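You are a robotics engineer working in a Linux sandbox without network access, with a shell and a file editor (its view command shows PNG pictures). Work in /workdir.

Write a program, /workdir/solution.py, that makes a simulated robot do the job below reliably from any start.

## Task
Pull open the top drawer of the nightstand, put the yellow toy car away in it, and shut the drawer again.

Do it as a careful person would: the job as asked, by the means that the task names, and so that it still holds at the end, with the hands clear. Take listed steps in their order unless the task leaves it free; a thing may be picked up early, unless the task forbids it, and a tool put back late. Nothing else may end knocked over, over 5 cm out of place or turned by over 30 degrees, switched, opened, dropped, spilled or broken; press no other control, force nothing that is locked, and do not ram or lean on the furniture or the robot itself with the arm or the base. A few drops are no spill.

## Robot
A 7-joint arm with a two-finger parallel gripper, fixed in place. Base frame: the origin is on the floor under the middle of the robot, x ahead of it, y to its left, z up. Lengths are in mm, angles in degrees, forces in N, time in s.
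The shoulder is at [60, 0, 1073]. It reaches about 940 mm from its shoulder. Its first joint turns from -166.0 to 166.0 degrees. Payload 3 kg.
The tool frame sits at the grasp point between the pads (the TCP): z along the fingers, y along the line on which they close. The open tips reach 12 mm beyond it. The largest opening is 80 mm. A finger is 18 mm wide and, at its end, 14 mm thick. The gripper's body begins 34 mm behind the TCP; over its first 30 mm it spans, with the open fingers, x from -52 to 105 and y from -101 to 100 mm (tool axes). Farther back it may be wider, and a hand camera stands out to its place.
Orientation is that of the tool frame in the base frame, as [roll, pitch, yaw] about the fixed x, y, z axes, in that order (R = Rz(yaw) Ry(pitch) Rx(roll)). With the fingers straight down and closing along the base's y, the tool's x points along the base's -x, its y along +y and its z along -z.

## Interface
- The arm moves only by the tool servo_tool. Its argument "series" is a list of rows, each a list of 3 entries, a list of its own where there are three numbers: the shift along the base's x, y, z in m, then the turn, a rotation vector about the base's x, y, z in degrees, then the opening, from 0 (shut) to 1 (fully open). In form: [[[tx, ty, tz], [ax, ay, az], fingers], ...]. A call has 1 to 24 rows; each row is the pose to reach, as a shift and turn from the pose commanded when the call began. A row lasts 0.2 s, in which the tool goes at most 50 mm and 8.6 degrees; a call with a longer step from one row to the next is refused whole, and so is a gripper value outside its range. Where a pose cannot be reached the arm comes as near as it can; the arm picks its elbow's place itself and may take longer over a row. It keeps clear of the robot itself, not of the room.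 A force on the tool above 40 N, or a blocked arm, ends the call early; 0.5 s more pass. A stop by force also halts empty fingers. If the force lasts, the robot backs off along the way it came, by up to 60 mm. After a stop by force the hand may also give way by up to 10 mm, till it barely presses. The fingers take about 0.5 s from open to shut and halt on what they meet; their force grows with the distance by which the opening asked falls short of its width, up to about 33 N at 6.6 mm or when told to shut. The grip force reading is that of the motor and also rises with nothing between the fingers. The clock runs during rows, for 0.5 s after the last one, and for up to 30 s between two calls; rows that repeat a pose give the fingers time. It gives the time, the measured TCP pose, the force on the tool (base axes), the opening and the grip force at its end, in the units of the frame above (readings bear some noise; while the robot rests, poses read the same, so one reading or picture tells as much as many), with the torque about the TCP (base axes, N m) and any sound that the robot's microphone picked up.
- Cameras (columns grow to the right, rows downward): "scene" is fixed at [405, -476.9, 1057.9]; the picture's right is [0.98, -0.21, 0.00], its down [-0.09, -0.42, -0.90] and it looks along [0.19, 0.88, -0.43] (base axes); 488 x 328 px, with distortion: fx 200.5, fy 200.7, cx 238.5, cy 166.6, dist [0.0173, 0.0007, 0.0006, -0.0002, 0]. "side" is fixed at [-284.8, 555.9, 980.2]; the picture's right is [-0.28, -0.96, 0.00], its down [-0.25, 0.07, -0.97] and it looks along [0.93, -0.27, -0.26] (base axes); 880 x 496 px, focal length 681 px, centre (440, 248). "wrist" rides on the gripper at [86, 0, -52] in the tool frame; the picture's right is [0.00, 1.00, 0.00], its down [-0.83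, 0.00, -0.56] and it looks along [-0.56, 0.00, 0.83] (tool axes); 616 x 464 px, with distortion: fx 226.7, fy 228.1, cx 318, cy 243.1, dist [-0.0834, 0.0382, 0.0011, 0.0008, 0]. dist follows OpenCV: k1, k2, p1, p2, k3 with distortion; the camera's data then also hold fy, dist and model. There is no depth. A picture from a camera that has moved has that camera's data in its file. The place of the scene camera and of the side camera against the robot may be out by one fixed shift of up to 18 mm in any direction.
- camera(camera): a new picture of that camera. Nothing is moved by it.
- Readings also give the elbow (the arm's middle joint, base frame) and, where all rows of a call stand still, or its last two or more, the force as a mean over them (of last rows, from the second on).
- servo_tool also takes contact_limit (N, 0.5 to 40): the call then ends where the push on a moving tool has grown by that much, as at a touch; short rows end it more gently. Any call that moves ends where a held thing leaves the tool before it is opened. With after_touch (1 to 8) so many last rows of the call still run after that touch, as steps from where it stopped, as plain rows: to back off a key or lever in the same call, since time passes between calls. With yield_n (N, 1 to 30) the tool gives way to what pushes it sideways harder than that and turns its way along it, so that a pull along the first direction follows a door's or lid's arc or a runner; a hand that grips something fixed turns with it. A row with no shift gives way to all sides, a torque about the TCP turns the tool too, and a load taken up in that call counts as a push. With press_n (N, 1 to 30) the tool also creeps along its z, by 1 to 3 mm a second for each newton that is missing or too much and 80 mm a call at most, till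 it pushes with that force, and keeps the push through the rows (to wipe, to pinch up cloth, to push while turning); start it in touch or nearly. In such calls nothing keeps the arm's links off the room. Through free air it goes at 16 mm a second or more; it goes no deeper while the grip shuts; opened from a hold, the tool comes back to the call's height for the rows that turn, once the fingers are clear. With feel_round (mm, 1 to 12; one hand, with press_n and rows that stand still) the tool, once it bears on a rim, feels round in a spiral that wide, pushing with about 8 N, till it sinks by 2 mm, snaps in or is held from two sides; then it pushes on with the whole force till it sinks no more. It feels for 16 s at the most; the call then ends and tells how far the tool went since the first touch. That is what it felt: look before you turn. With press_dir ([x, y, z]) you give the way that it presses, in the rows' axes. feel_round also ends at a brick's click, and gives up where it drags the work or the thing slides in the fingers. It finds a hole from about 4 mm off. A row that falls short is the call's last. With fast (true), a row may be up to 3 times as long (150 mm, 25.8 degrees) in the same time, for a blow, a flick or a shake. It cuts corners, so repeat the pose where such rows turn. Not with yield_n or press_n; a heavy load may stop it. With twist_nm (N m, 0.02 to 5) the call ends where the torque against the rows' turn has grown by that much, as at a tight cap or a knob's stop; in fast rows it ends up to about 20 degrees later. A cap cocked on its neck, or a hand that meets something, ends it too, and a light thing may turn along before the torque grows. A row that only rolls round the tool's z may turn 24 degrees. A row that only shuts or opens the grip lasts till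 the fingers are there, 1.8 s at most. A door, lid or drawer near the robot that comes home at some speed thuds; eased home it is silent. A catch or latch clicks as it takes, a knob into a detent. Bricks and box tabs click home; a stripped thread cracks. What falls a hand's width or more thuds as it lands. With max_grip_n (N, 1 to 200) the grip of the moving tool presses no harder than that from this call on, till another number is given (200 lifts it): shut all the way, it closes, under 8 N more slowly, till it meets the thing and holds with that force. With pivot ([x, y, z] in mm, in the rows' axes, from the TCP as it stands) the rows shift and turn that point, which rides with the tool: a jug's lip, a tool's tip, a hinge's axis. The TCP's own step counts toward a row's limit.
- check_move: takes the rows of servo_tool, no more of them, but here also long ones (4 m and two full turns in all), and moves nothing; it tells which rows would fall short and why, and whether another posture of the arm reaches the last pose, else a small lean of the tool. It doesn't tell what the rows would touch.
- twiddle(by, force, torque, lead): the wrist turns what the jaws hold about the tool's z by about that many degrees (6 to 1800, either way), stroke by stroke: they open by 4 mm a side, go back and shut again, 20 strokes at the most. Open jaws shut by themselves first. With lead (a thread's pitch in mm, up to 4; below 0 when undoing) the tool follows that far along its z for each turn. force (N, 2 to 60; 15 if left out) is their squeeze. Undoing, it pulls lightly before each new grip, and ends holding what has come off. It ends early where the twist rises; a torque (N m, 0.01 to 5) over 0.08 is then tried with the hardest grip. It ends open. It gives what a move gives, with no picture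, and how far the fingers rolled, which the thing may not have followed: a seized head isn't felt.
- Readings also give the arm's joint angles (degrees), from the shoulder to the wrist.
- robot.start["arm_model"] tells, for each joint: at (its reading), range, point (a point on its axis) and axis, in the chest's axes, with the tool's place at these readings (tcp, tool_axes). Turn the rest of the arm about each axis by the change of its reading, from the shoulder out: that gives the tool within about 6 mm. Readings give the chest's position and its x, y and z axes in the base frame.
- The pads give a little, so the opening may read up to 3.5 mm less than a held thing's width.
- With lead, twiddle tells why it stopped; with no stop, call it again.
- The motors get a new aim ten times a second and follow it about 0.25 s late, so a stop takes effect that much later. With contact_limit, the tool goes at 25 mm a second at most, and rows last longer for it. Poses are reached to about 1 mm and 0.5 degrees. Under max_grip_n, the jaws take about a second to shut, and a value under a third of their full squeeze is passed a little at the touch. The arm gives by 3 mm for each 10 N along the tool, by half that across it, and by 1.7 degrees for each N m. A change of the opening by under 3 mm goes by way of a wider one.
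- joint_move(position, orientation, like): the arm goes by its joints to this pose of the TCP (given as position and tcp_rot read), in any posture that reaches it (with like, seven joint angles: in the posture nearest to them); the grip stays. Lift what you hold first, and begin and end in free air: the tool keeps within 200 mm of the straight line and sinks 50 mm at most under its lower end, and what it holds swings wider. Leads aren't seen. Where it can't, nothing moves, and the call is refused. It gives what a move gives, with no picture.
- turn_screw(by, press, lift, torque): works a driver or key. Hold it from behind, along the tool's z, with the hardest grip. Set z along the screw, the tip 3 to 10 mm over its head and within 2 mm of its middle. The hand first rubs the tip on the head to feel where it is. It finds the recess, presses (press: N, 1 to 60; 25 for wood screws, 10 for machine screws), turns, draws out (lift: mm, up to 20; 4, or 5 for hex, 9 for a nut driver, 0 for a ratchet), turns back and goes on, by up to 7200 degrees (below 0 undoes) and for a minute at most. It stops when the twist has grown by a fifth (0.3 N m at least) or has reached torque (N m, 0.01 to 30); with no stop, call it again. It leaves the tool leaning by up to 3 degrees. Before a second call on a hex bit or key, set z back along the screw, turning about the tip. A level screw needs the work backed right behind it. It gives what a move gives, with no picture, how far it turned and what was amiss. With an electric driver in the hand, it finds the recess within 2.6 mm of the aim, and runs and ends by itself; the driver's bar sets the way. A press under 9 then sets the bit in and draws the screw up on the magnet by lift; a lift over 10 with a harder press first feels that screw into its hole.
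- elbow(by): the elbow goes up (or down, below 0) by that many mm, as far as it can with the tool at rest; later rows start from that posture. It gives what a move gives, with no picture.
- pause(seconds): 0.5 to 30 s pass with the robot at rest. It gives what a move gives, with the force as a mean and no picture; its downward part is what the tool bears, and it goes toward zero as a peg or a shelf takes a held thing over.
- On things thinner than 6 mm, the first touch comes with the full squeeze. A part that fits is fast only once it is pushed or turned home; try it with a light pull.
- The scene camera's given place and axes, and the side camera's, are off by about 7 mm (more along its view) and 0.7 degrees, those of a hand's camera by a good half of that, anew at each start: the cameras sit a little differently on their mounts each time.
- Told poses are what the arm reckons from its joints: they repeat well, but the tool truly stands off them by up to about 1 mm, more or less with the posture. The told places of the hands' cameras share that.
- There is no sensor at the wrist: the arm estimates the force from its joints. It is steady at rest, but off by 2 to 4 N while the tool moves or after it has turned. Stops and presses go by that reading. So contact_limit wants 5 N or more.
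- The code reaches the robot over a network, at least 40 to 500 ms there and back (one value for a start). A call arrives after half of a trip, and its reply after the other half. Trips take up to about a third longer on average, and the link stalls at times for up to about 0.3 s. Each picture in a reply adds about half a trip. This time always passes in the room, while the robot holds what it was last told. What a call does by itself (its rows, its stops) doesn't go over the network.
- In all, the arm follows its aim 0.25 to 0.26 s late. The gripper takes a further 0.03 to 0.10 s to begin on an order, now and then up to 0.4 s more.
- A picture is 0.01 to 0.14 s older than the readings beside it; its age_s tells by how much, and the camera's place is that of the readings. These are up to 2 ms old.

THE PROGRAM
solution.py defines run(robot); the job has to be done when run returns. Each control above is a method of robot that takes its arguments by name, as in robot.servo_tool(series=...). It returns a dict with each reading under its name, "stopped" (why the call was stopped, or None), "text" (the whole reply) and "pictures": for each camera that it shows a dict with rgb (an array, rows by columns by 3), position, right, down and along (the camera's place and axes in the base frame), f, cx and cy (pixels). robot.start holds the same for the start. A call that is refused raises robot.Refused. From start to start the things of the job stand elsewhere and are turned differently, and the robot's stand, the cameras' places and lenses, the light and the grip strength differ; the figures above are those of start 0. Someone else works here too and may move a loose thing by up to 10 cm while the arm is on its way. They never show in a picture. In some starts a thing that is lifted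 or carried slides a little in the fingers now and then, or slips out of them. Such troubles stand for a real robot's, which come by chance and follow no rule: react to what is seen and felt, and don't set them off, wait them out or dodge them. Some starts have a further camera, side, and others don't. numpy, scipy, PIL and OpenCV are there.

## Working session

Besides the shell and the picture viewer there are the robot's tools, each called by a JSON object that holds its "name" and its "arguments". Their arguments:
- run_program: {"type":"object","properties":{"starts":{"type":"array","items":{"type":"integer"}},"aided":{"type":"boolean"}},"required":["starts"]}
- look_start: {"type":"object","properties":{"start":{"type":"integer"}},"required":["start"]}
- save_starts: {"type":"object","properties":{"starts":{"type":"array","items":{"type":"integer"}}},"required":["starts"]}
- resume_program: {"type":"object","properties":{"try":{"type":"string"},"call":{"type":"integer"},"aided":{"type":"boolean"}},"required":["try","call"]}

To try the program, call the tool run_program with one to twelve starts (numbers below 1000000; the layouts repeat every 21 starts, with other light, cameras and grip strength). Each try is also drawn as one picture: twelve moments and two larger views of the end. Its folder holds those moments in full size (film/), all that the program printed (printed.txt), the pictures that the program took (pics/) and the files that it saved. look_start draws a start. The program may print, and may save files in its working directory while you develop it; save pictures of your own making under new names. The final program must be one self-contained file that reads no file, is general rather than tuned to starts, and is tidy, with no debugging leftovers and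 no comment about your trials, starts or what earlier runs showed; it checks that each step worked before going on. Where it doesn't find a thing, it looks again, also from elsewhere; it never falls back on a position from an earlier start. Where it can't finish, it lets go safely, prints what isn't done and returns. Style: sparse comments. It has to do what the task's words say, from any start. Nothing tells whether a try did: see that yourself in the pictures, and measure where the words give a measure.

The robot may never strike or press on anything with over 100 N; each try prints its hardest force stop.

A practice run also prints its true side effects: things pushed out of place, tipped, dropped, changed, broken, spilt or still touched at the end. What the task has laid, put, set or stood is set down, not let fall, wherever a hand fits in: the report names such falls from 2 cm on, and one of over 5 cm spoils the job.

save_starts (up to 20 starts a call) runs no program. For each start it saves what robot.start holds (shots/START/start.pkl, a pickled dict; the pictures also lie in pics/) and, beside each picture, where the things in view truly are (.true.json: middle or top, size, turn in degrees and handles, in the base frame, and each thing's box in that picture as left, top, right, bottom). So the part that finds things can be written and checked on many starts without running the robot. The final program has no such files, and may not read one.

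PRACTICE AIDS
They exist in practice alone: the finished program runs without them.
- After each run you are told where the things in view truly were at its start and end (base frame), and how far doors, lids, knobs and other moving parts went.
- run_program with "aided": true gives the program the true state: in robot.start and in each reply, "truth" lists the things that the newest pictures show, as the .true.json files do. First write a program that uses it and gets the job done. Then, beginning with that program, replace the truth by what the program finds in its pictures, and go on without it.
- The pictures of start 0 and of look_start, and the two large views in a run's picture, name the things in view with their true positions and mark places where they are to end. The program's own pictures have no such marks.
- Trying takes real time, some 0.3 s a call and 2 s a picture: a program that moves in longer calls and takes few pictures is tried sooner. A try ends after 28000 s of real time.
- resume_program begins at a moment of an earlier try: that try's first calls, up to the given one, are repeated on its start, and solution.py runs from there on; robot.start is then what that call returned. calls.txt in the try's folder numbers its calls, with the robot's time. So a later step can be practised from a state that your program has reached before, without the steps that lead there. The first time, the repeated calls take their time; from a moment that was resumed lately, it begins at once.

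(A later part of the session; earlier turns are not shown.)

View /workdir/dev/m_scene.png

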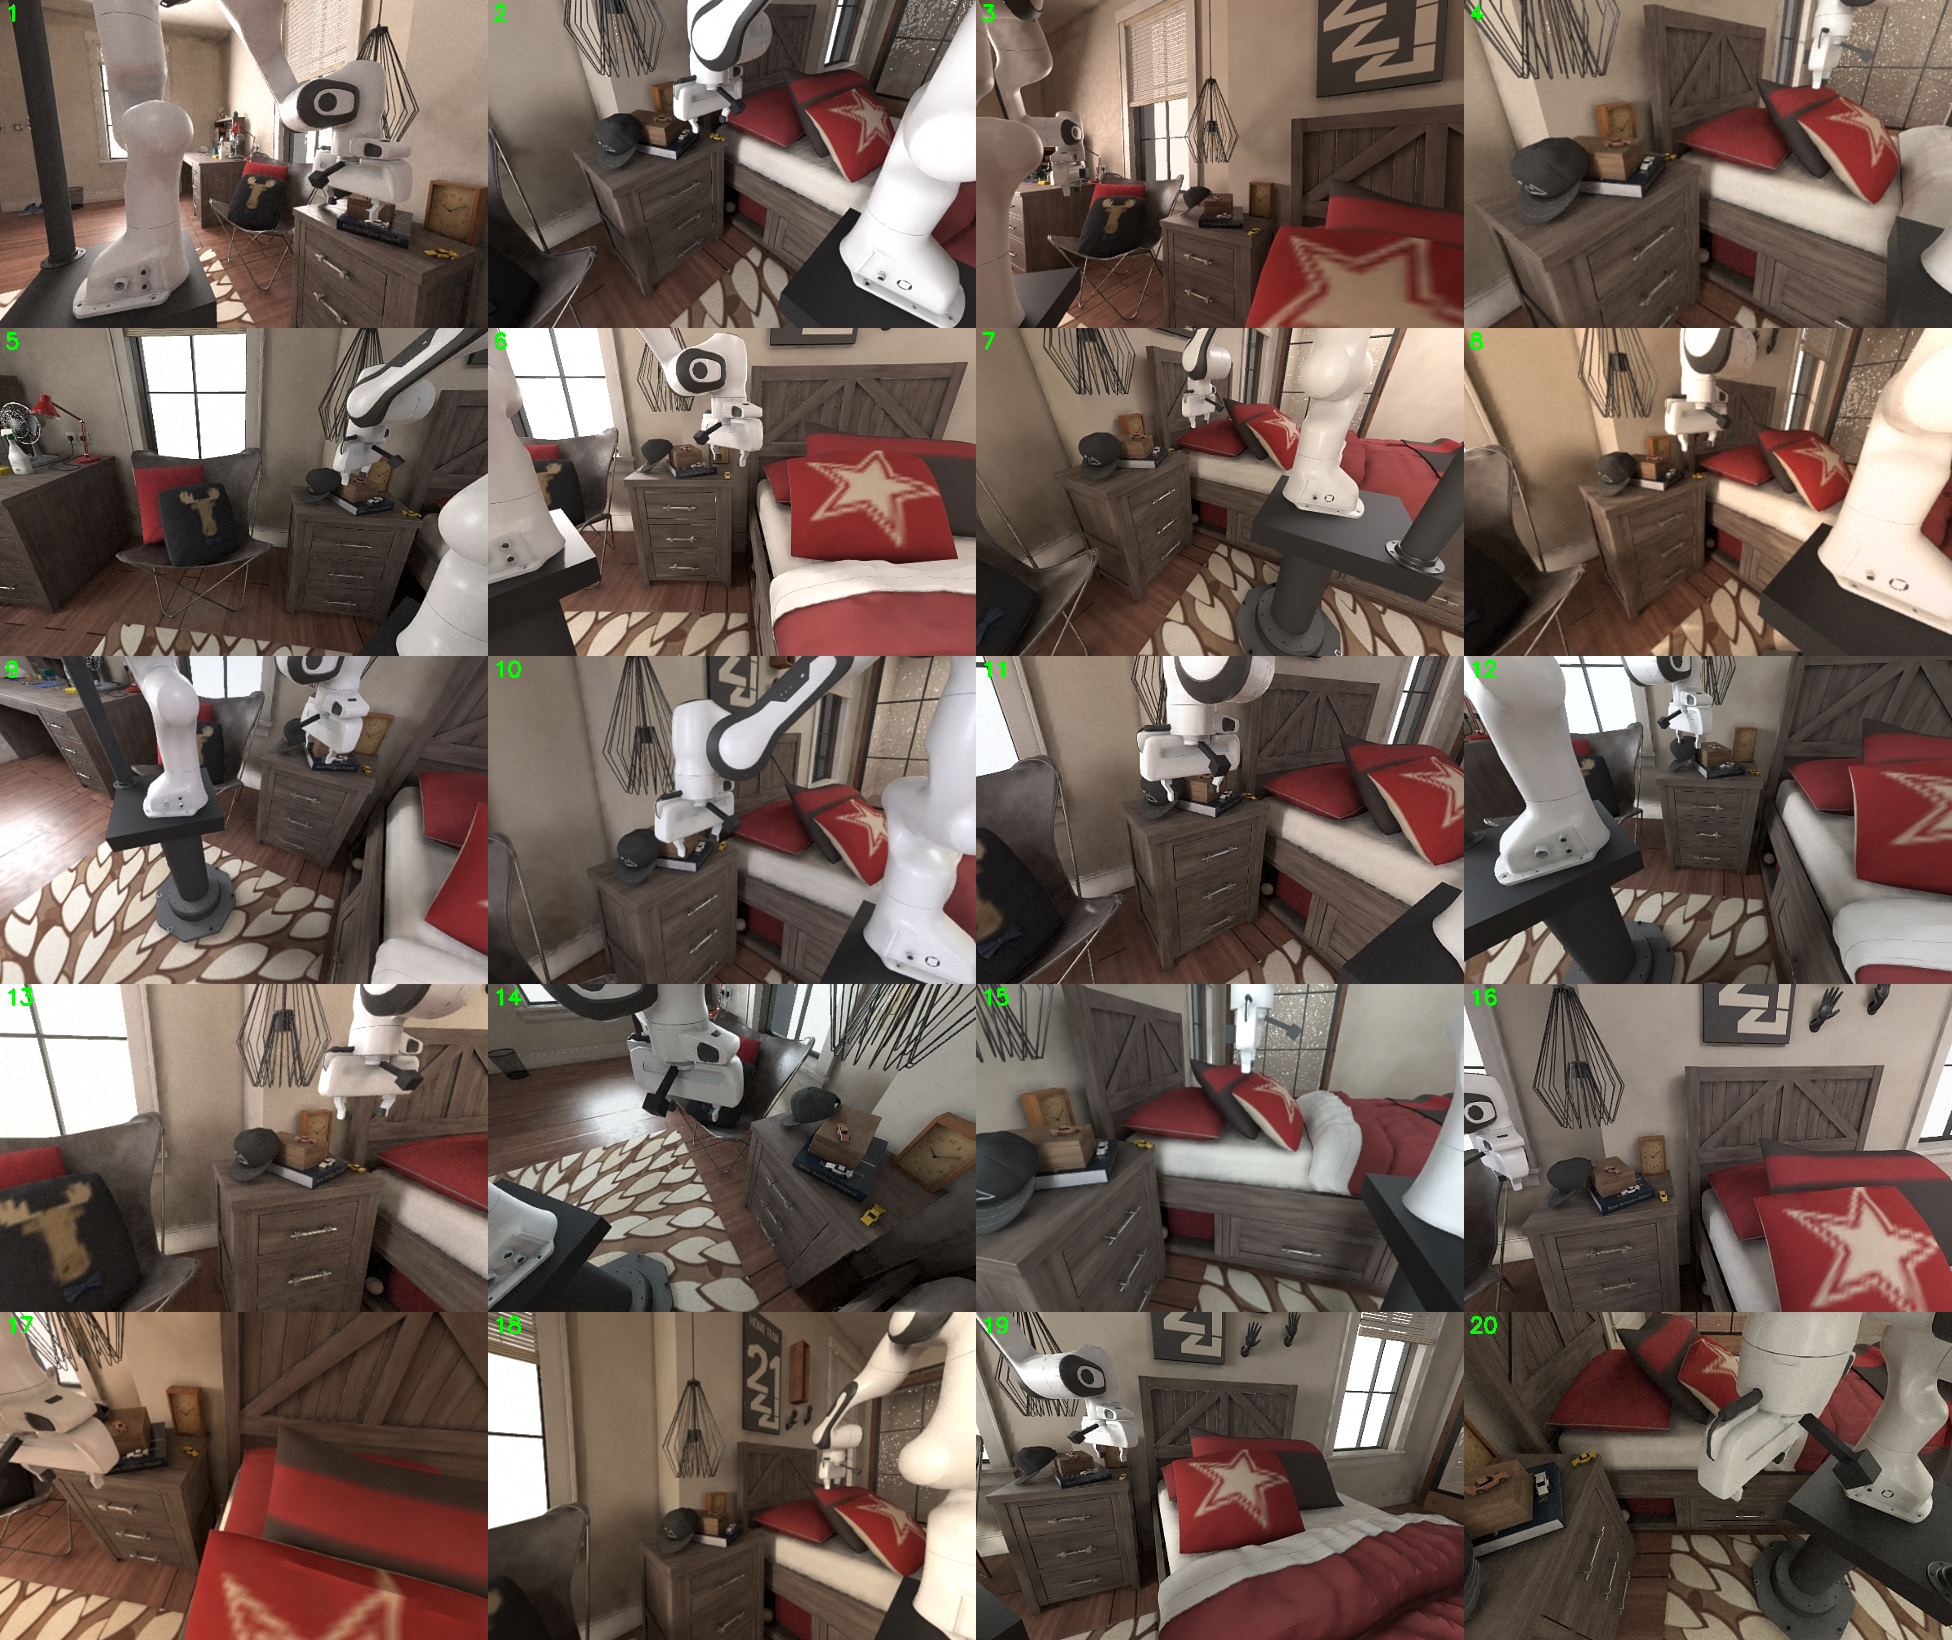

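View /workdir/dev/m_wrist.png

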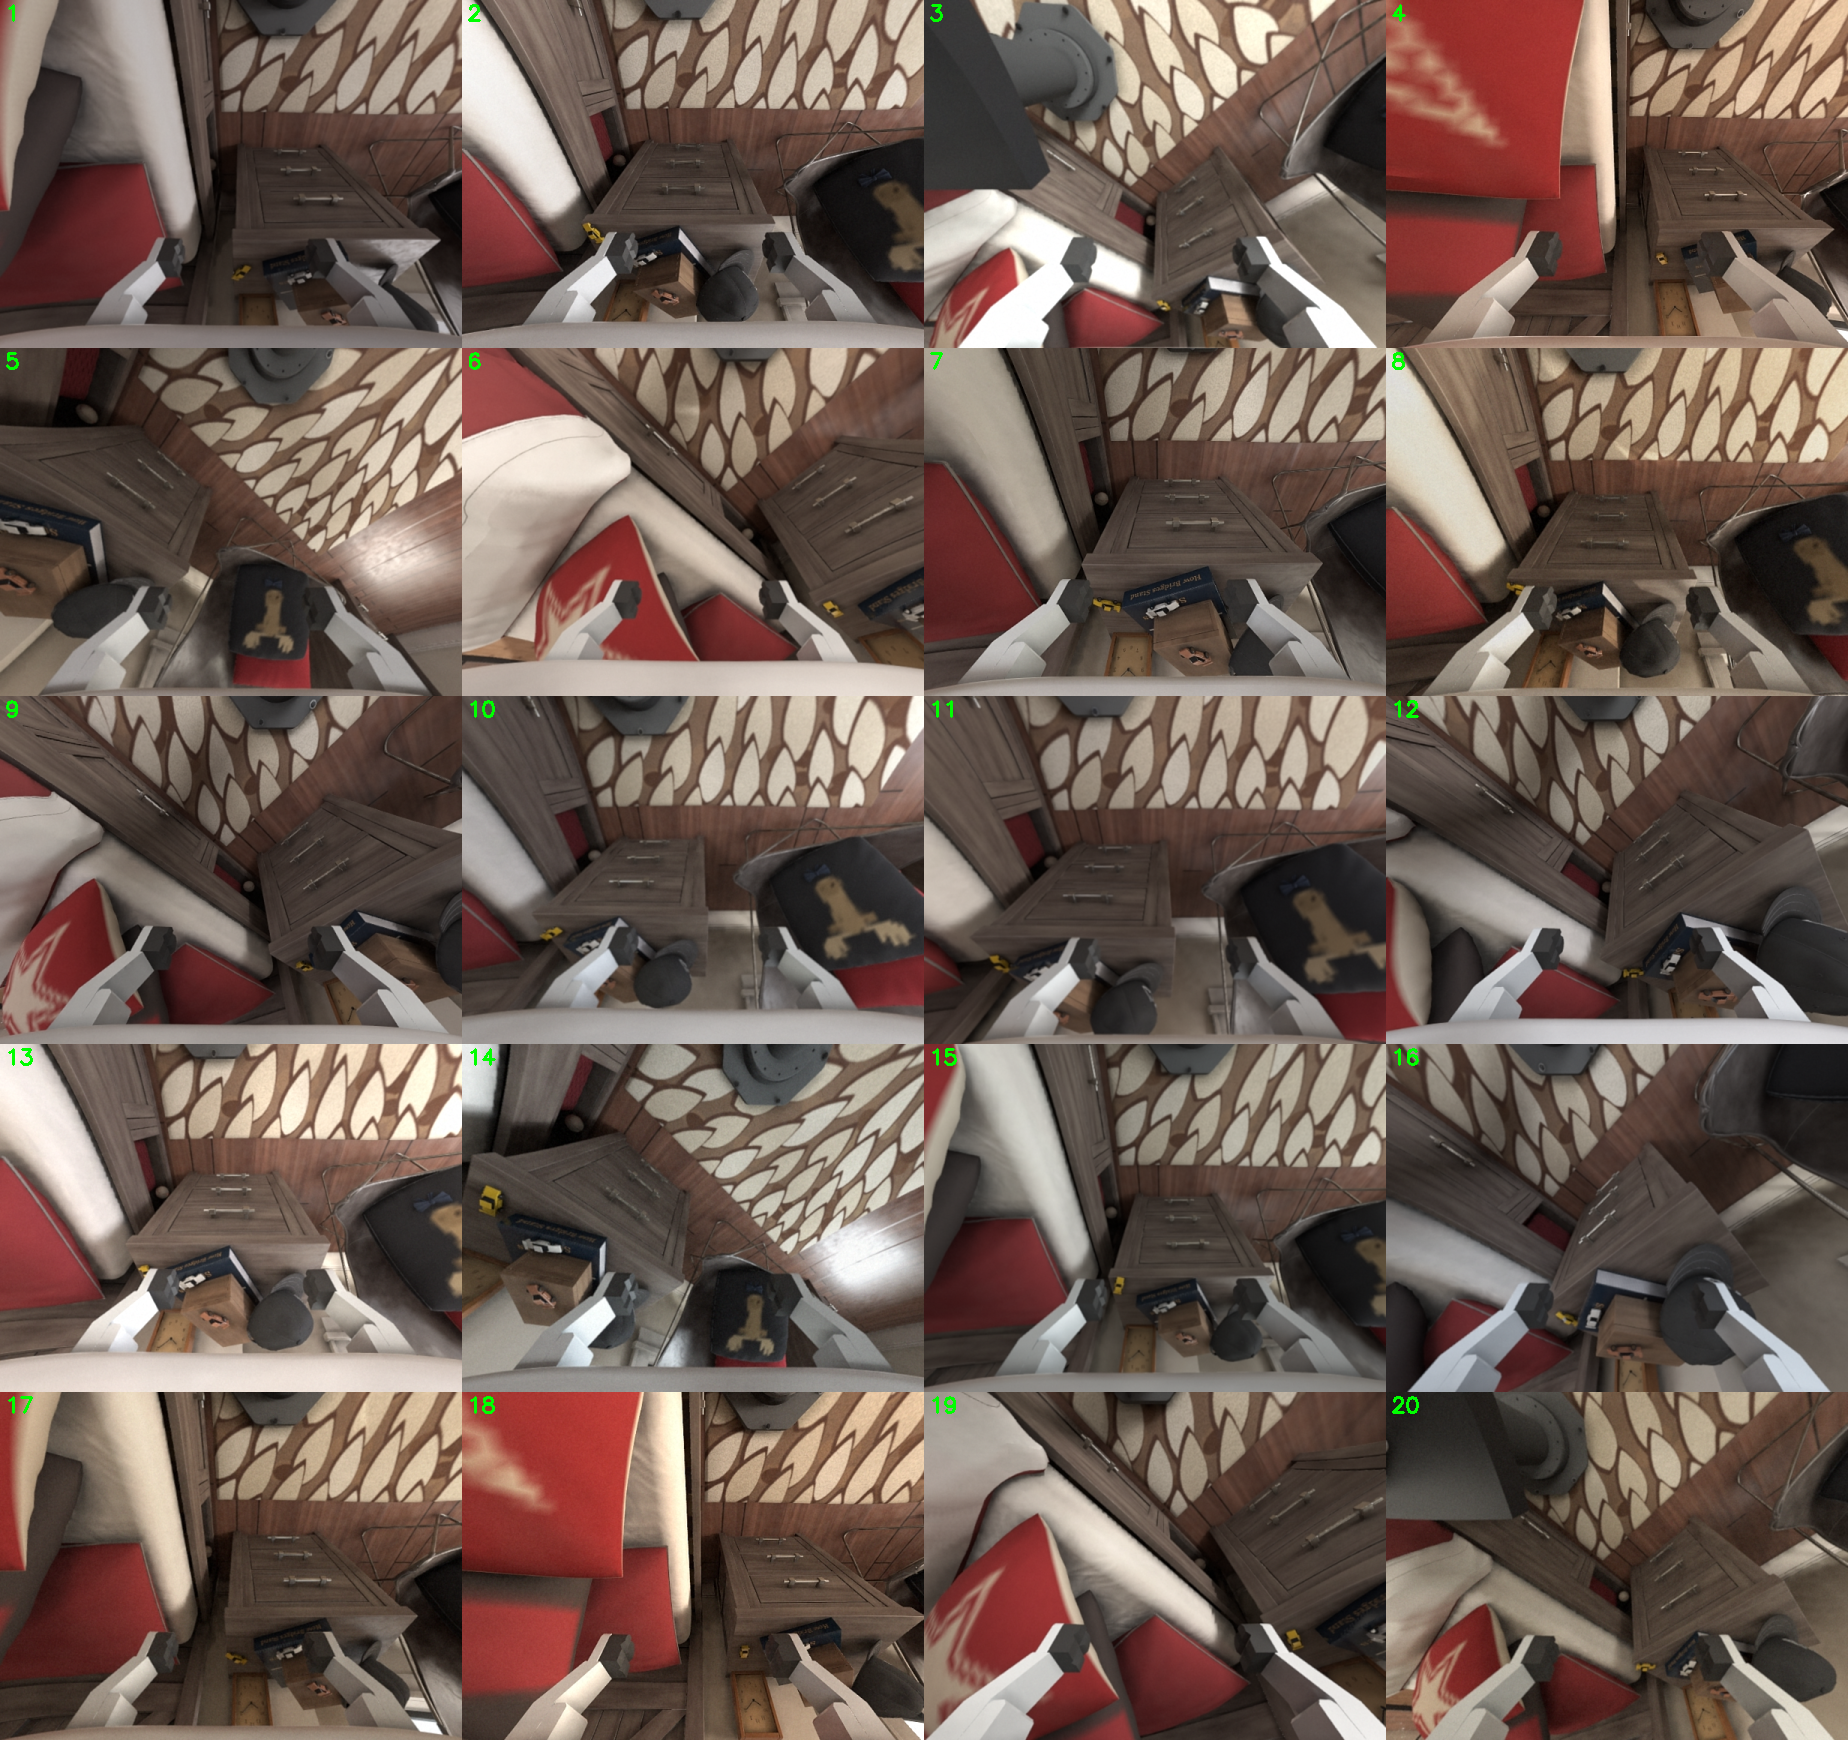

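View /workdir/dev/m_side.png

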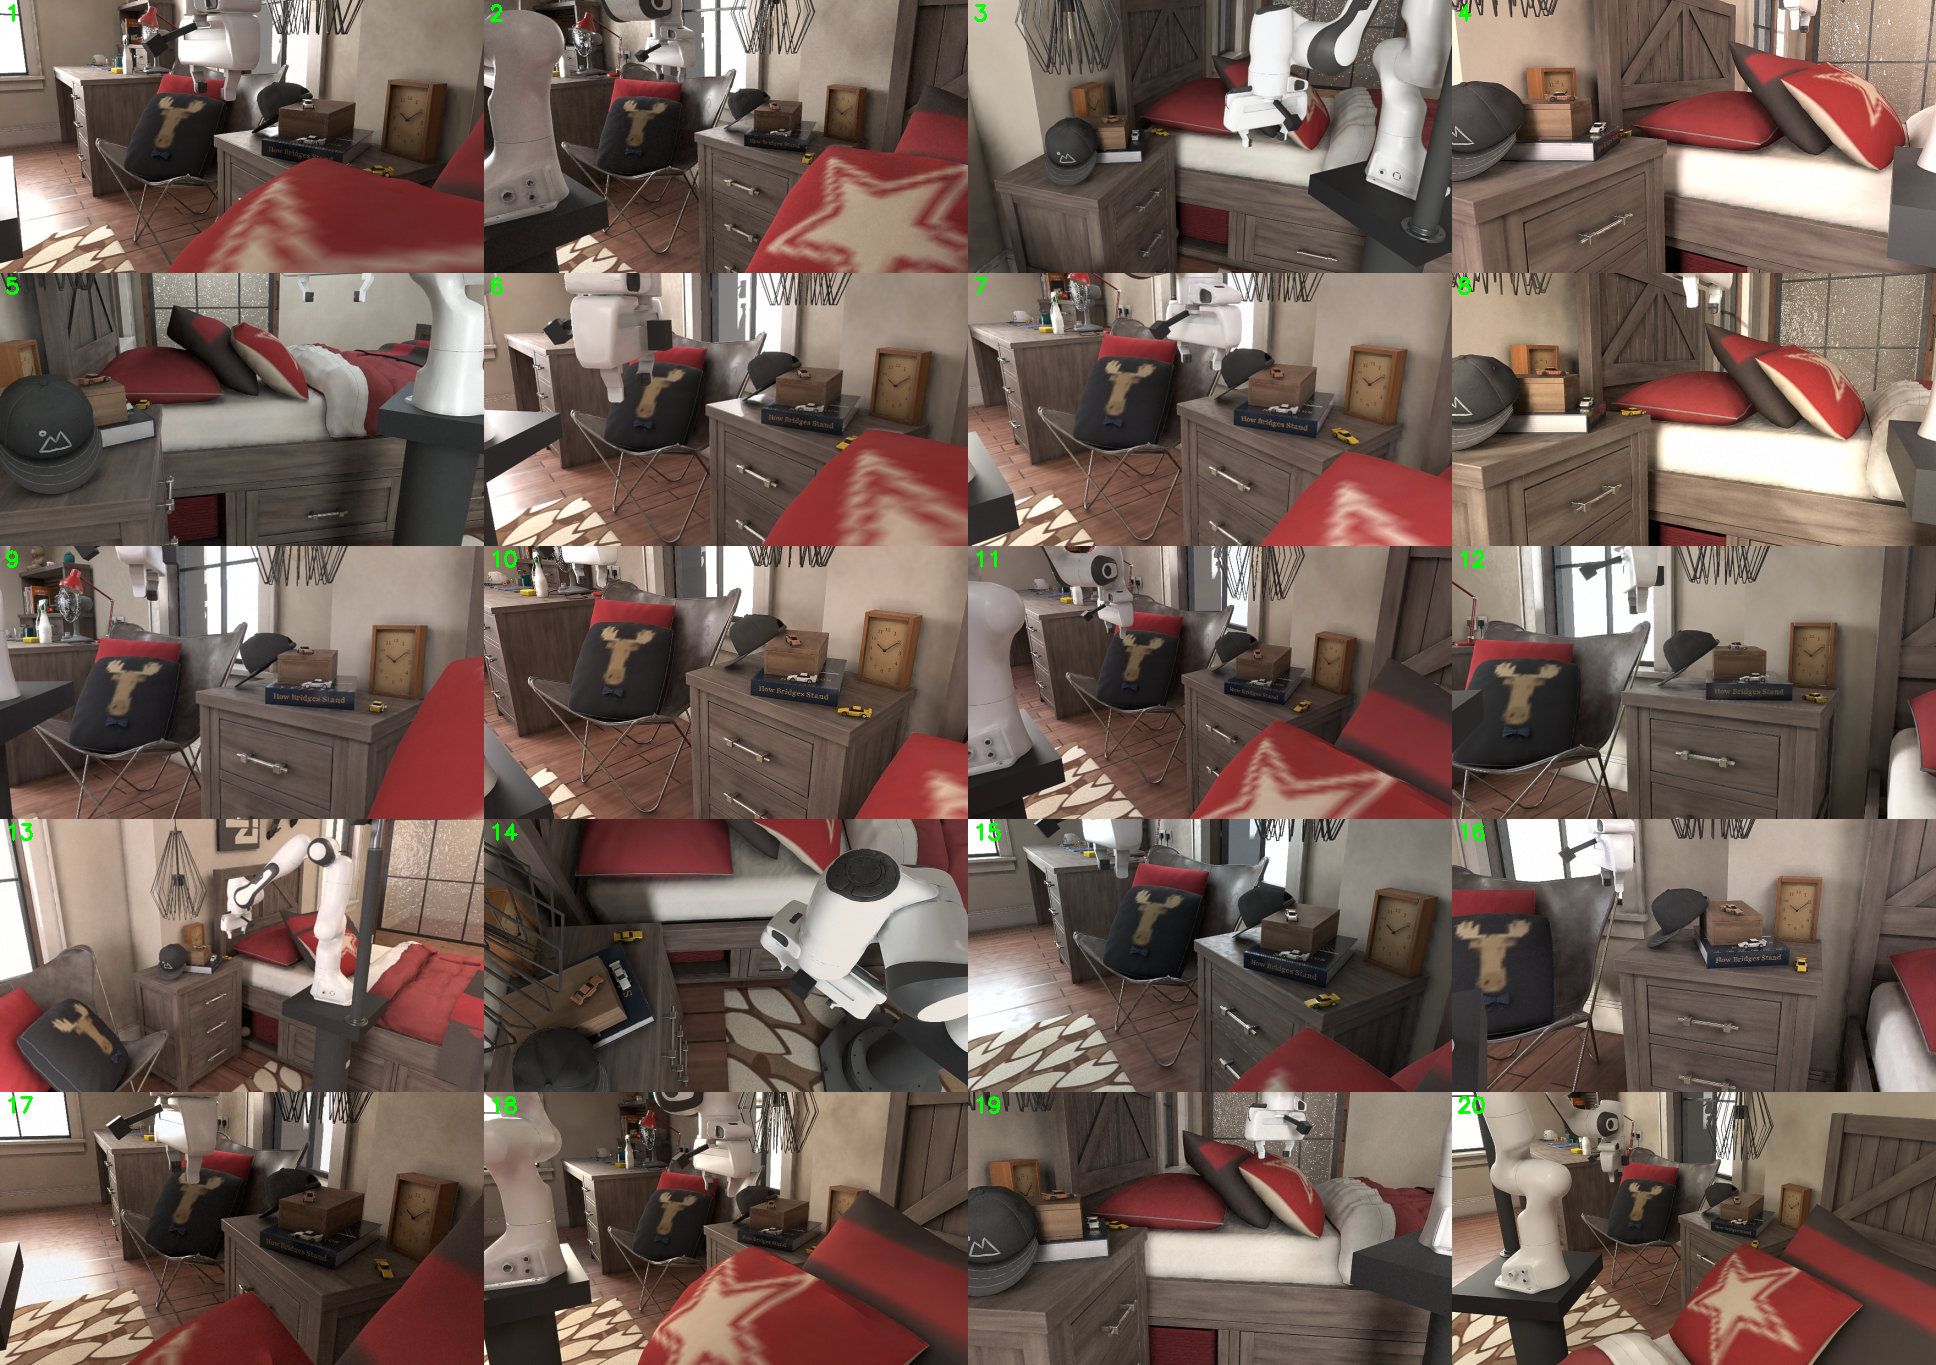

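```bash
cd /workdir && cat > dev/crop.py <<'E'
import pickle,numpy as np,cv2
def get(i,c): return pickle.load(open(f'shots/{i}/start.pkl','rb'))['pictures'][c]['rgb'][:,:,::-1]
def cr(i,c,x0,y0,w,h,W=600,H=500):
    return cv2.resize(get(i,c)[y0:y0+h,x0:x0+w],(W,H),interpolation=cv2.INTER_CUBIC)
a=[cr(6,'side',80,0,300,250),cr(7,'side',300,0,240,200),cr(14,'side',480,100,360,300),
   cr(9,'side',380,300,180,150),cr(5,'side',220,330,180,150),cr(7,'side',620,240,120,100)]
cv2.imwrite('dev/c.png',np.vstack([np.hstack(a[:3]),np.hstack(a[3:])]))
E
python3 dev/crop.py
```

```text
(no output)
```

View /workdir/dev/c.png

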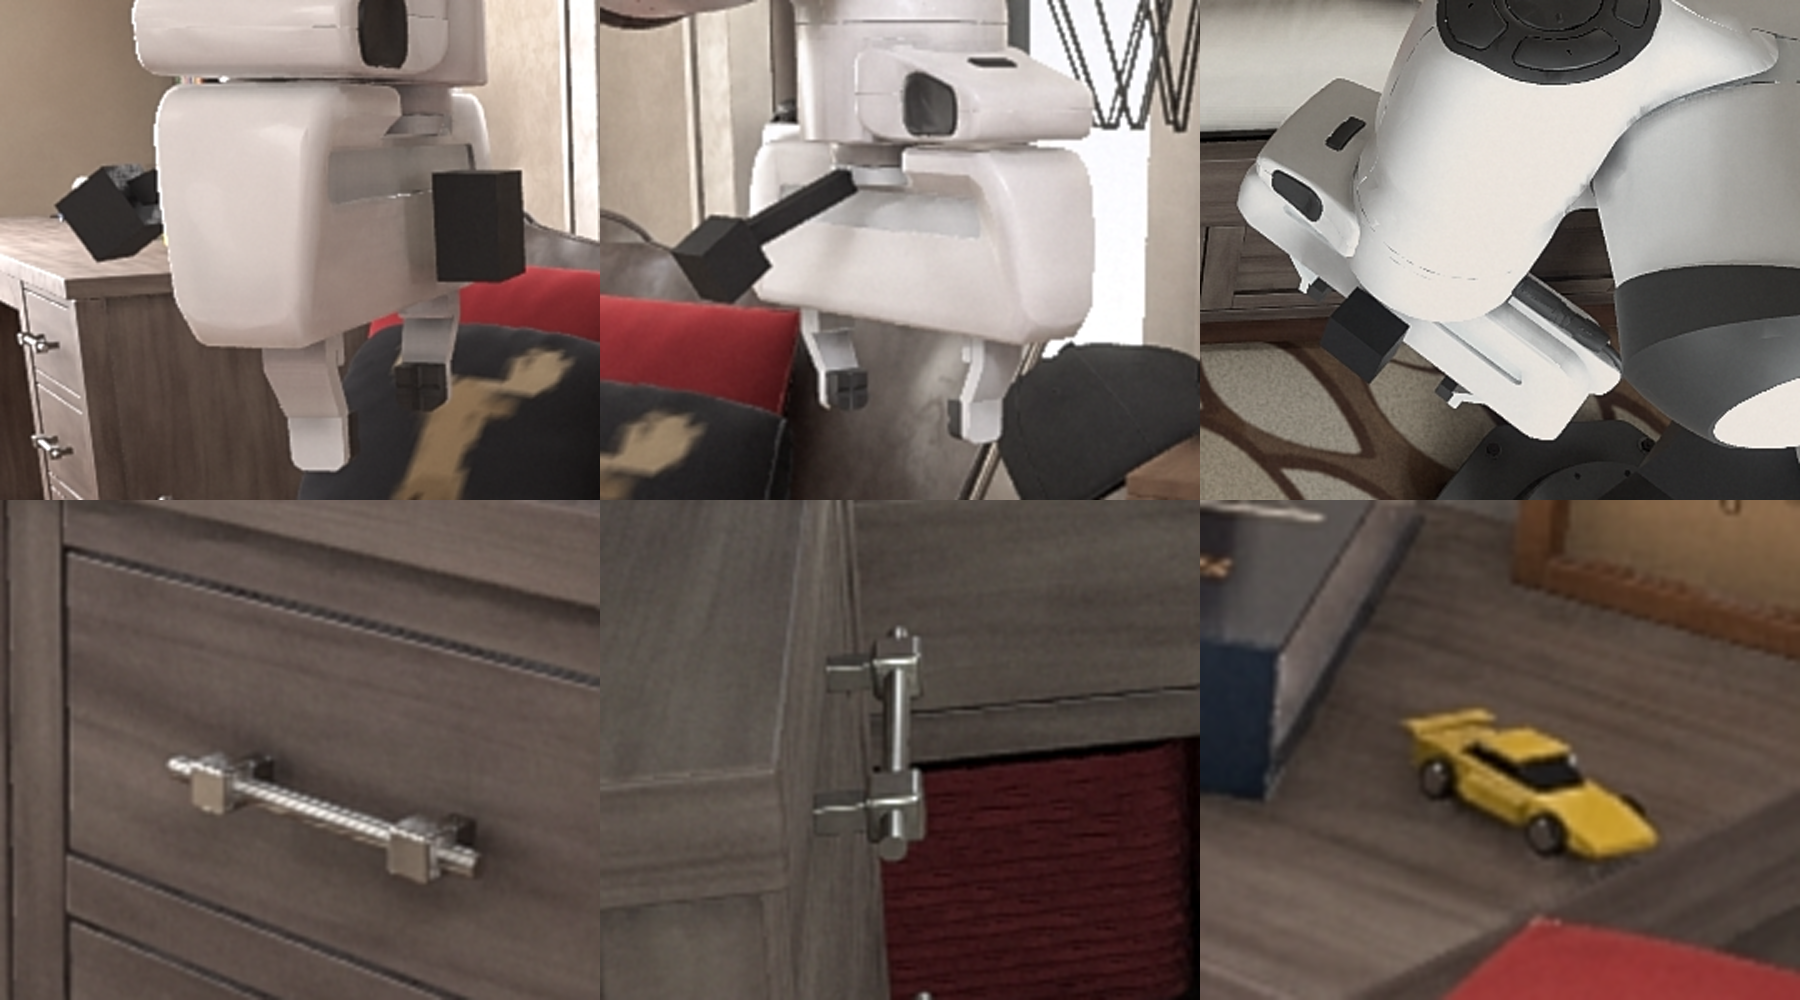

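```bash
cd /workdir && cat > dev/lib.py <<'E'
import pickle,json,glob,numpy as np,cv2
from scipy.spatial.transform import Rotation as Rot
def load(i): return pickle.load(open(f'/workdir/shots/{i}/start.pkl','rb'))
def truth(i):
    th={}
    for f in glob.glob(f'/workdir/shots/{i}/pics/*.true.json'):
        for t in json.load(open(f))['things']:
            th[(t['name'],tuple(t['centre']))]=t
    d=[t for t in th.values() if t['name']=='top nightstand drawer'][0]
    cs=[t for t in th.values() if t['name']=='toy car' and t['centre'][2]<720]
    h=np.array(d['handles'][0]); yaw=np.arctan2(-d['axis'][1],-d['axis'][0])
    return h,yaw,(cs[0] if cs else None)
def NF(h,yaw):
    R=Rot.from_euler('z',yaw).as_matrix(); o=np.array([h[0],h[1],0.])
    return R,o
def project(p,P):
    d=np.asarray(P,float)-p['position']
    z=d@p['along']; x=d@p['right']/z; y=d@p['down']/z
    k=p.get('dist')
    if k is not None:
        r2=x*x+y*y; g=1+k[0]*r2+k[1]*r2*r2+k[4]*r2**3
        x,y=x*g+2*k[2]*x*y+k[3]*(r2+2*x*x), y*g+k[2]*(r2+2*y*y)+2*k[3]*x*y
    return np.stack([p['f']*x+p['cx'],p.get('fy',p['f'])*y+p['cy']],-1),z
def ortho(p,P):
    uv,z=project(p,P); uv=uv.astype(np.float32); uv[z<10]=-100
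    return cv2.remap(p['rgb'],uv[...,0],uv[...,1],cv2.INTER_CUBIC)
E
cat > dev/o1.py <<'E'
from lib import *
out=[]
for i,c in [(12,'side'),(16,'side'),(9,'side'),(7,'wrist')]:
    s=load(i);h,yaw,car=truth(i);R,o=NF(h,yaw)
    v,z=np.meshgrid(np.arange(350,-350,-1.),np.arange(750,0,-1.))
    P=np.stack([v*0+28,v,z],-1)@R.T+o
    im=ortho(s['pictures'][c],P)[:,:,::-1].copy()
    im=np.clip(im*1.7,0,255).astype(np.uint8)
    for k in range(0,750,50):
        cv2.line(im,(0,k),(10,k),(0,255,0));cv2.putText(im,str(750-k),(12,k+4),0,0.4,(0,255,0))
    for k in range(0,700,50):
        cv2.line(im,(k,0),(k,10),(0,255,0));cv2.putText(im,str(350-k),(k-12,22),0,0.4,(0,255,0))
    out.append(im)
cv2.imwrite('dev/c.png',np.vstack([np.hstack(out[:2]),np.hstack(out[2:])]))
E
PYTHONPATH=dev python3 dev/o1.py
```

```text
Traceback (most recent call last):
  File "/workdir/dev/o1.py", line 1, in <module>
    from lib import *
  File "/workdir/dev/lib.py", line 1, in <module>
    import pickle,json,glob,numpy as np,cv2
ModuleNotFoundError: No module named 'cv2'
```

View /workdir/dev/c.png

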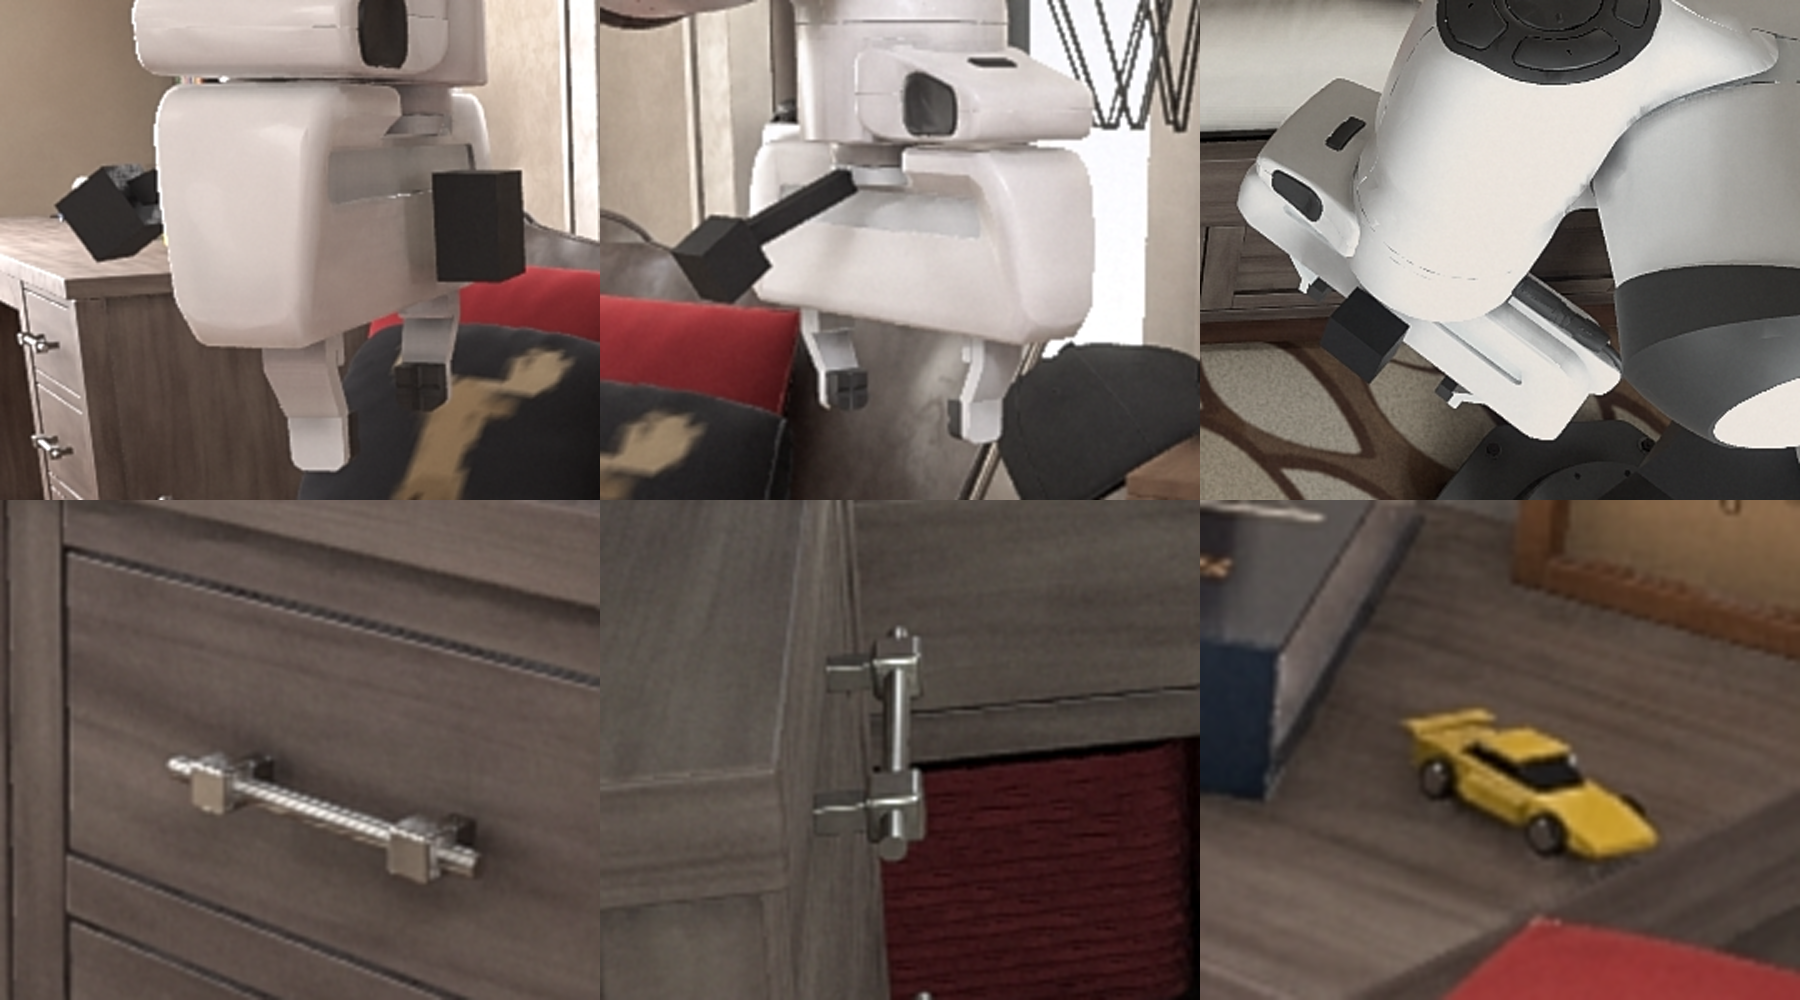

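```bash
cd /workdir && python3 dev/o1.py
```

```text
(no output)
```

View /workdir/dev/c.png

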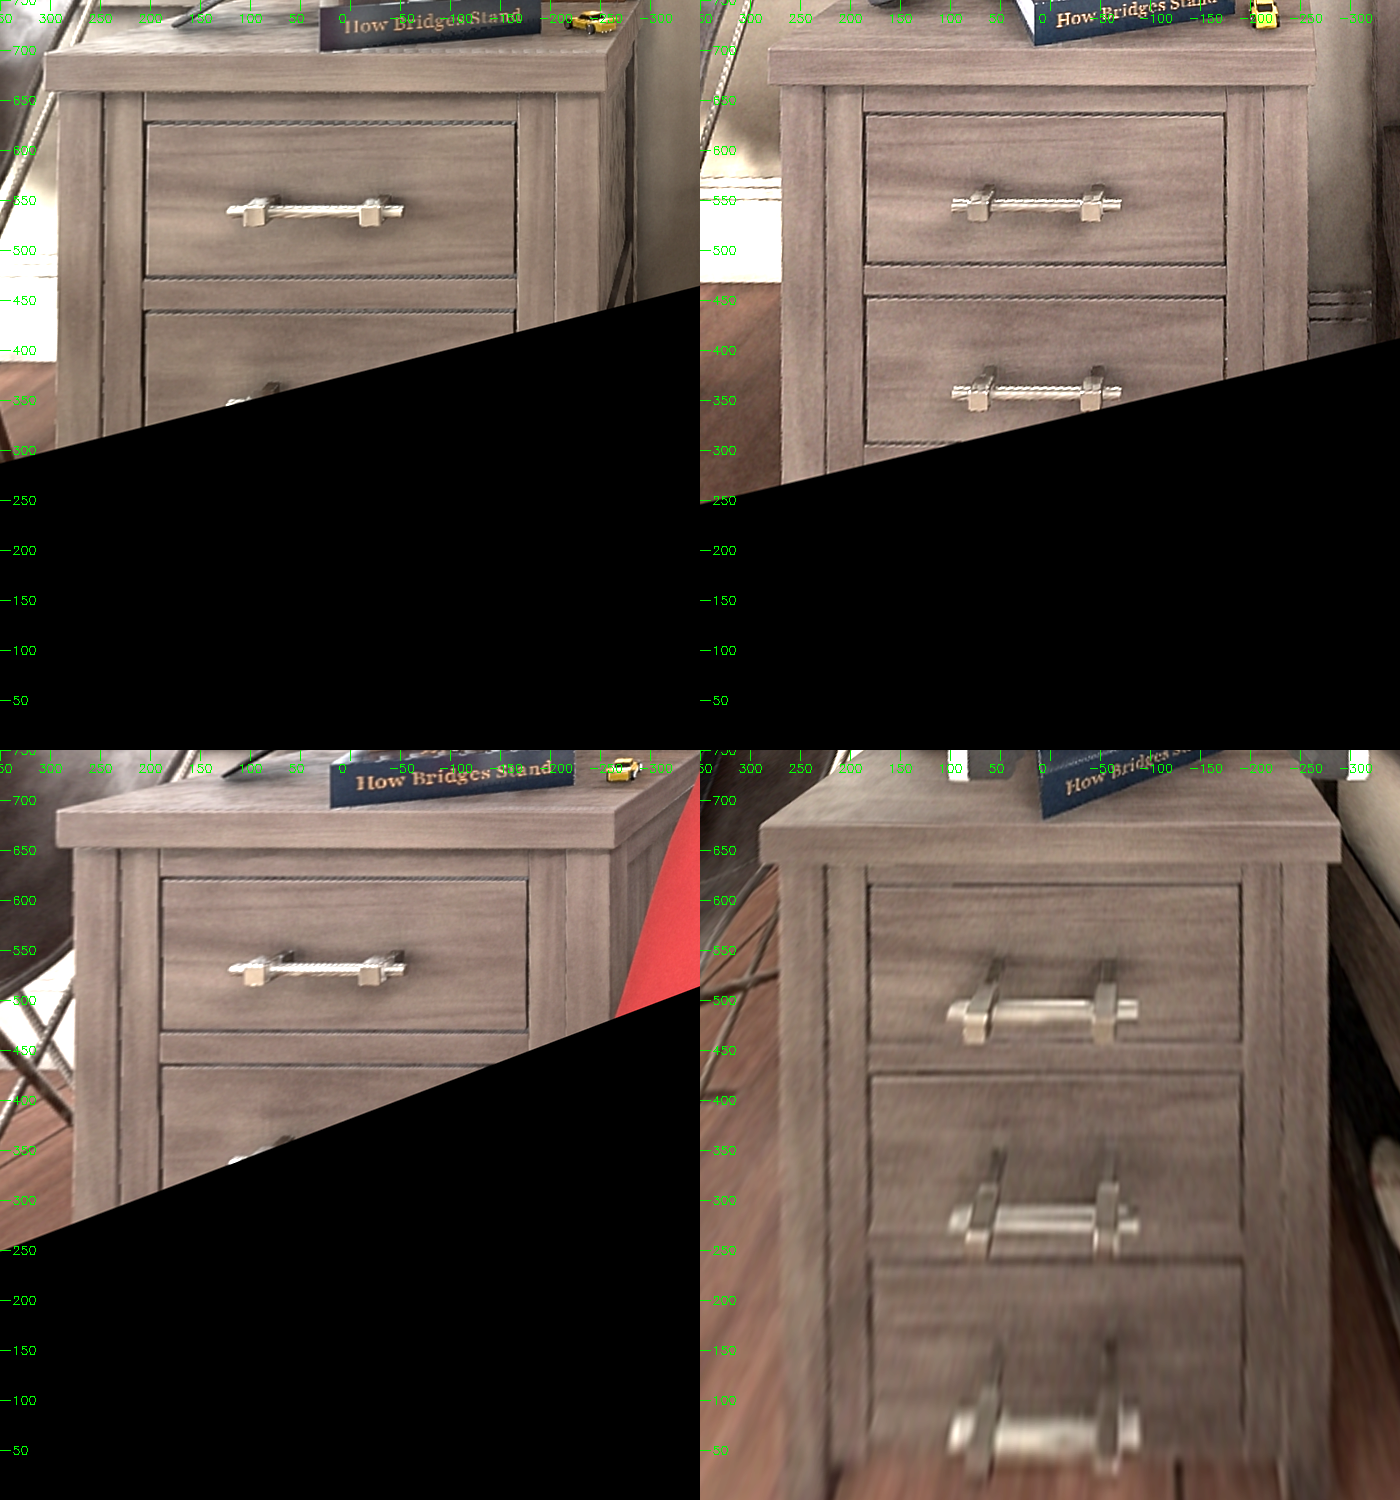

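```bash
cd /workdir && cat > dev/kin.py <<'E'
import numpy as np
from scipy.spatial.transform import Rotation as Rot
def rot(axis,deg):
    a=np.radians(deg); x,y,z=axis
    K=np.array([[0,-z,y],[z,0,-x],[-y,x,0.]])
    return np.eye(3)+np.sin(a)*K+(1-np.cos(a))*K@K
X,Y,Z=np.eye(3)
class Kin:
    def __init__(s,st):
        m=st['arm_model']; c=np.array(st['chest position'])
        s.at=np.array(m['at']); s.lo,s.hi=np.array(m['range']).T
        s.pt=np.array(m['point'])+c; s.ax=np.array(m['axis']); s.ax/=np.linalg.norm(s.ax,axis=1)[:,None]
        s.tcp=np.array(m['tcp'])+c; s.R=Rot.from_matrix(np.array(m['tool_axes']).T).as_matrix()
    def fk(s,q):
        R=np.eye(3);t=np.zeros(3);P=[];A=[]
        for p,a,d in zip(s.pt,s.ax,np.asarray(q)-s.at):
            P.append(R@p+t);A.append(R@a)
            R=R@rot(a,d); t=P[-1]-R@p
        return R@s.tcp+t,R@s.R,np.array(P),np.array(A)
    def ik(s,p,R,q,margin=3,it=60,pref=None):
        q=np.array(q,float)
        for k in range(it):
            p0,R0,P,A=s.fk(q)
            e=np.r_[(p-p0)/300,Rot.from_matrix(R@R0.T).as_rotvec()]
            if np.linalg.norm(e)<1e-3 and (pref is None or k>8): return q
            J=np.vstack([np.cross(A,p0-P).T/300,A.T])
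            free=np.ones(7,bool)
            for _ in range(3):
                Jf=J*free
                Ji=Jf.T@np.linalg.inv(Jf@Jf.T+(1e-4+0.05*e@e)*np.eye(6))
                d=np.degrees(Ji@e)
                if pref is not None and k<8: d+=(np.eye(7)-Ji@Jf)@(free*0.3*(pref-q))
                hit=((q+d>s.hi-margin)|(q+d<s.lo+margin))&free&((q>=s.hi-margin-1e-6)|(q<=s.lo+margin+1e-6))
                if not hit.any(): break
                free&=~hit
            d*=min(1,15/np.abs(d).max())
            q=np.clip(q+d,s.lo+margin,s.hi-margin)
        return None
def handle_R(yaw,pitch,psi,side):
    # side=+1: camera (tool x) to the left
    R0=np.column_stack([side*Y,side*Z,X])
    return rot(Z,yaw)@rot(Y,pitch)@rot(Z,psi)@R0
def down_R(az,pitch,out=True):
    # camera outward/up if out
    R0=np.column_stack([Z,-Y,X]) if out else np.column_stack([-Z,Y,X])
    return rot(Z,az)@rot(Y,pitch)@R0
E
cat > dev/f1.py <<'E'
from lib import *
from kin import *
np.set_printoptions(precision=0,suppress=True,linewidth=200)
for i in [1,7,15,0,3,20,5,14,6,9,12]:
    s=load(i);h,yaw,car=truth(i);K=Kin(s);yaw=np.degrees(yaw);u=rot(Z,yaw)@X
    az=np.degrees(np.arctan2(h[1],h[0]-60))
    print(i,'r',np.hypot(h[0]-60,h[1]).round(),'rel az',round(az-yaw))
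    for pitch in (10,20):
      for psi in (-25,-12,0,12,25):
        res=[]
        for q5 in (-140,140):
            R=handle_R(yaw,pitch,psi,1)
            q=K.ik(h,R,[az,80,0,70,q5,45,-90])
            if q is None: q=K.ik(h,R,[az,80,0,70,q5,45,90])
            if q is None: continue
            q0=q
            for d in range(25,251,25):
                q=K.ik(h-u*d,R,q)
                if q is None: break
            res.append((q0,q))
        if i in (1,20,9) :print('   ',pitch,psi,*[f'{a}->{b}' for a,b in res])
        else: print(len(res),end=' ')
    print()
E
python3 dev/f1.py
```

```text
1 r 650.0 rel az 6
    10 -25 [  19.   86.   -3.   81. -133.   70. -102.]->[  29.   80.    4.  118. -124.   95.  -82.]
    10 -12 [  20.   84.   -7.   86. -148.   68.  -92.]->[  29.   80.    1.  123. -138.   98.  -78.]
    10 0 [  22.   84.  -11.   88. -161.   69.  -82.]->[  30.   81.   -3.  126. -151.  102.  -75.] [ -27.   92.   30.   88.  160.   68. -119.]->[ -36.   91.   18.  126.  149.  101. -125.]
    10 12 [  39.   92.  -29.   88. -160.   69.  -60.]->[  52.   87.  -14.  125. -146.   98.  -58.] [-10.  84.  12.  88. 161.  69. -97.]->[ -15.   83.    8.  126.  155.  104. -107.]
    10 25 [ -8.  84.   7.  86. 147.  69. -86.]->[ -14.   81.    3.  124.  141.   99. -104.]
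    20 -25 [  18.   82.   -3.   83. -132.   59. -109.]->[  29.   74.    3.  122. -126.   84.  -87.]
    20 -12 [  18.   80.   -6.   87. -149.   56.  -96.]->[  28.   74.    0.  126. -142.   86.  -81.]
    20 0 [  26.   81.  -16.   88. -161.   54.  -78.]->[  37.   76.   -8.  128. -151.   87.  -71.] [ -37.   96.   40.   88.  161.   54. -132.]->[ -52.   92.   24.  128.  147.   84. -135.]
    20 12 [  49.   96.  -39.   88. -160.   55.  -44.]->[  68.   88.  -22.  127. -143.   80.  -44.] [-13.  81.  15.  88. 161.  55. -97.]->[ -20.   78.   11.  129.  156.   90. -108.]
    20 25 [ -7.  81.   7.  87. 147.  58. -80.]->[-14.  76.   4. 127. 145.  88. -99.]

7 r 647.0 rel az -3
1 2 2 1 1 1 1 2 1 1 
15 r 747.0 rel az -2
0 1 0 1 0 1 1 1 1 1 
0 r 714.0 rel az 1
1 1 2 1 1 1 1 2 1 1 
3 r 766.0 rel az 5
0 0 0 0 0 0 0 0 0 0 
20 r 771.0 rel az 8
    10 -25
    10 -12
    10 0
    10 12
    10 25
    20 -25
    20 -12
    20 0
    20 12
    20 25

5 r 668.0 rel az -6
1 2 2 1 1 1 1 1 1 1 
14 r 717.0 rel az -6
1 1 1 1 1 1 1 1 1 1 
6 r 689.0 rel az -16
1 2 1 1 1 1 2 1 1 1 
9 r 614.0 rel az -33
    10 -25 [  47.   91.  -29.   96. -160.   76.  -65.]->None [  -2.   82.    8.   96.  160.   76. -101.]->[ -14.   80.   -8.  120.  144.  102. -100.]
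    10 -12 [ -2.  82.   5.  93. 146.  73. -93.]->[-15.  80. -11. 116. 129.  98. -97.]
    10 0 [ -2.  83.   1.  89. 132.  73. -85.]->[-15.  80. -13. 110. 117.  96. -93.]
    10 12 [ -1.  85.  -2.  83. 119.  76. -76.]->[-15.  82. -15. 104. 105.  96. -89.]
    10 25 [ -1.  89.  -5.  74. 106.  80. -67.]->[-14.  84. -17.  96.  94.  98. -84.]
    20 -25 [  54.   92.  -35.   97. -161.   63.  -61.]->None [  -7.   79.   13.   97.  161.   63. -110.]->[ -20.   74.   -3.  123.  142.   87. -108.]
    20 -12 [  0.  77.   4.  95. 149.  62. -94.]->[-13.  74. -10. 120. 132.  87. -98.]
    20 0 [  1.  78.   1.  92. 133.  62. -83.]->[-13.  75. -12. 115. 118.  85. -93.]
    20 12 [  1.  80.  -2.  87. 118.  65. -72.]->[-12.  76. -14. 109. 106.  85. -86.]
    20 25 [  1.  84.  -5.  78. 104.  72. -62.]->[-11.  79. -17. 102.  94.  88. -80.]

12 r 632.0 rel az -27
2 1 1 1 1 2 1 1 1 1 
```

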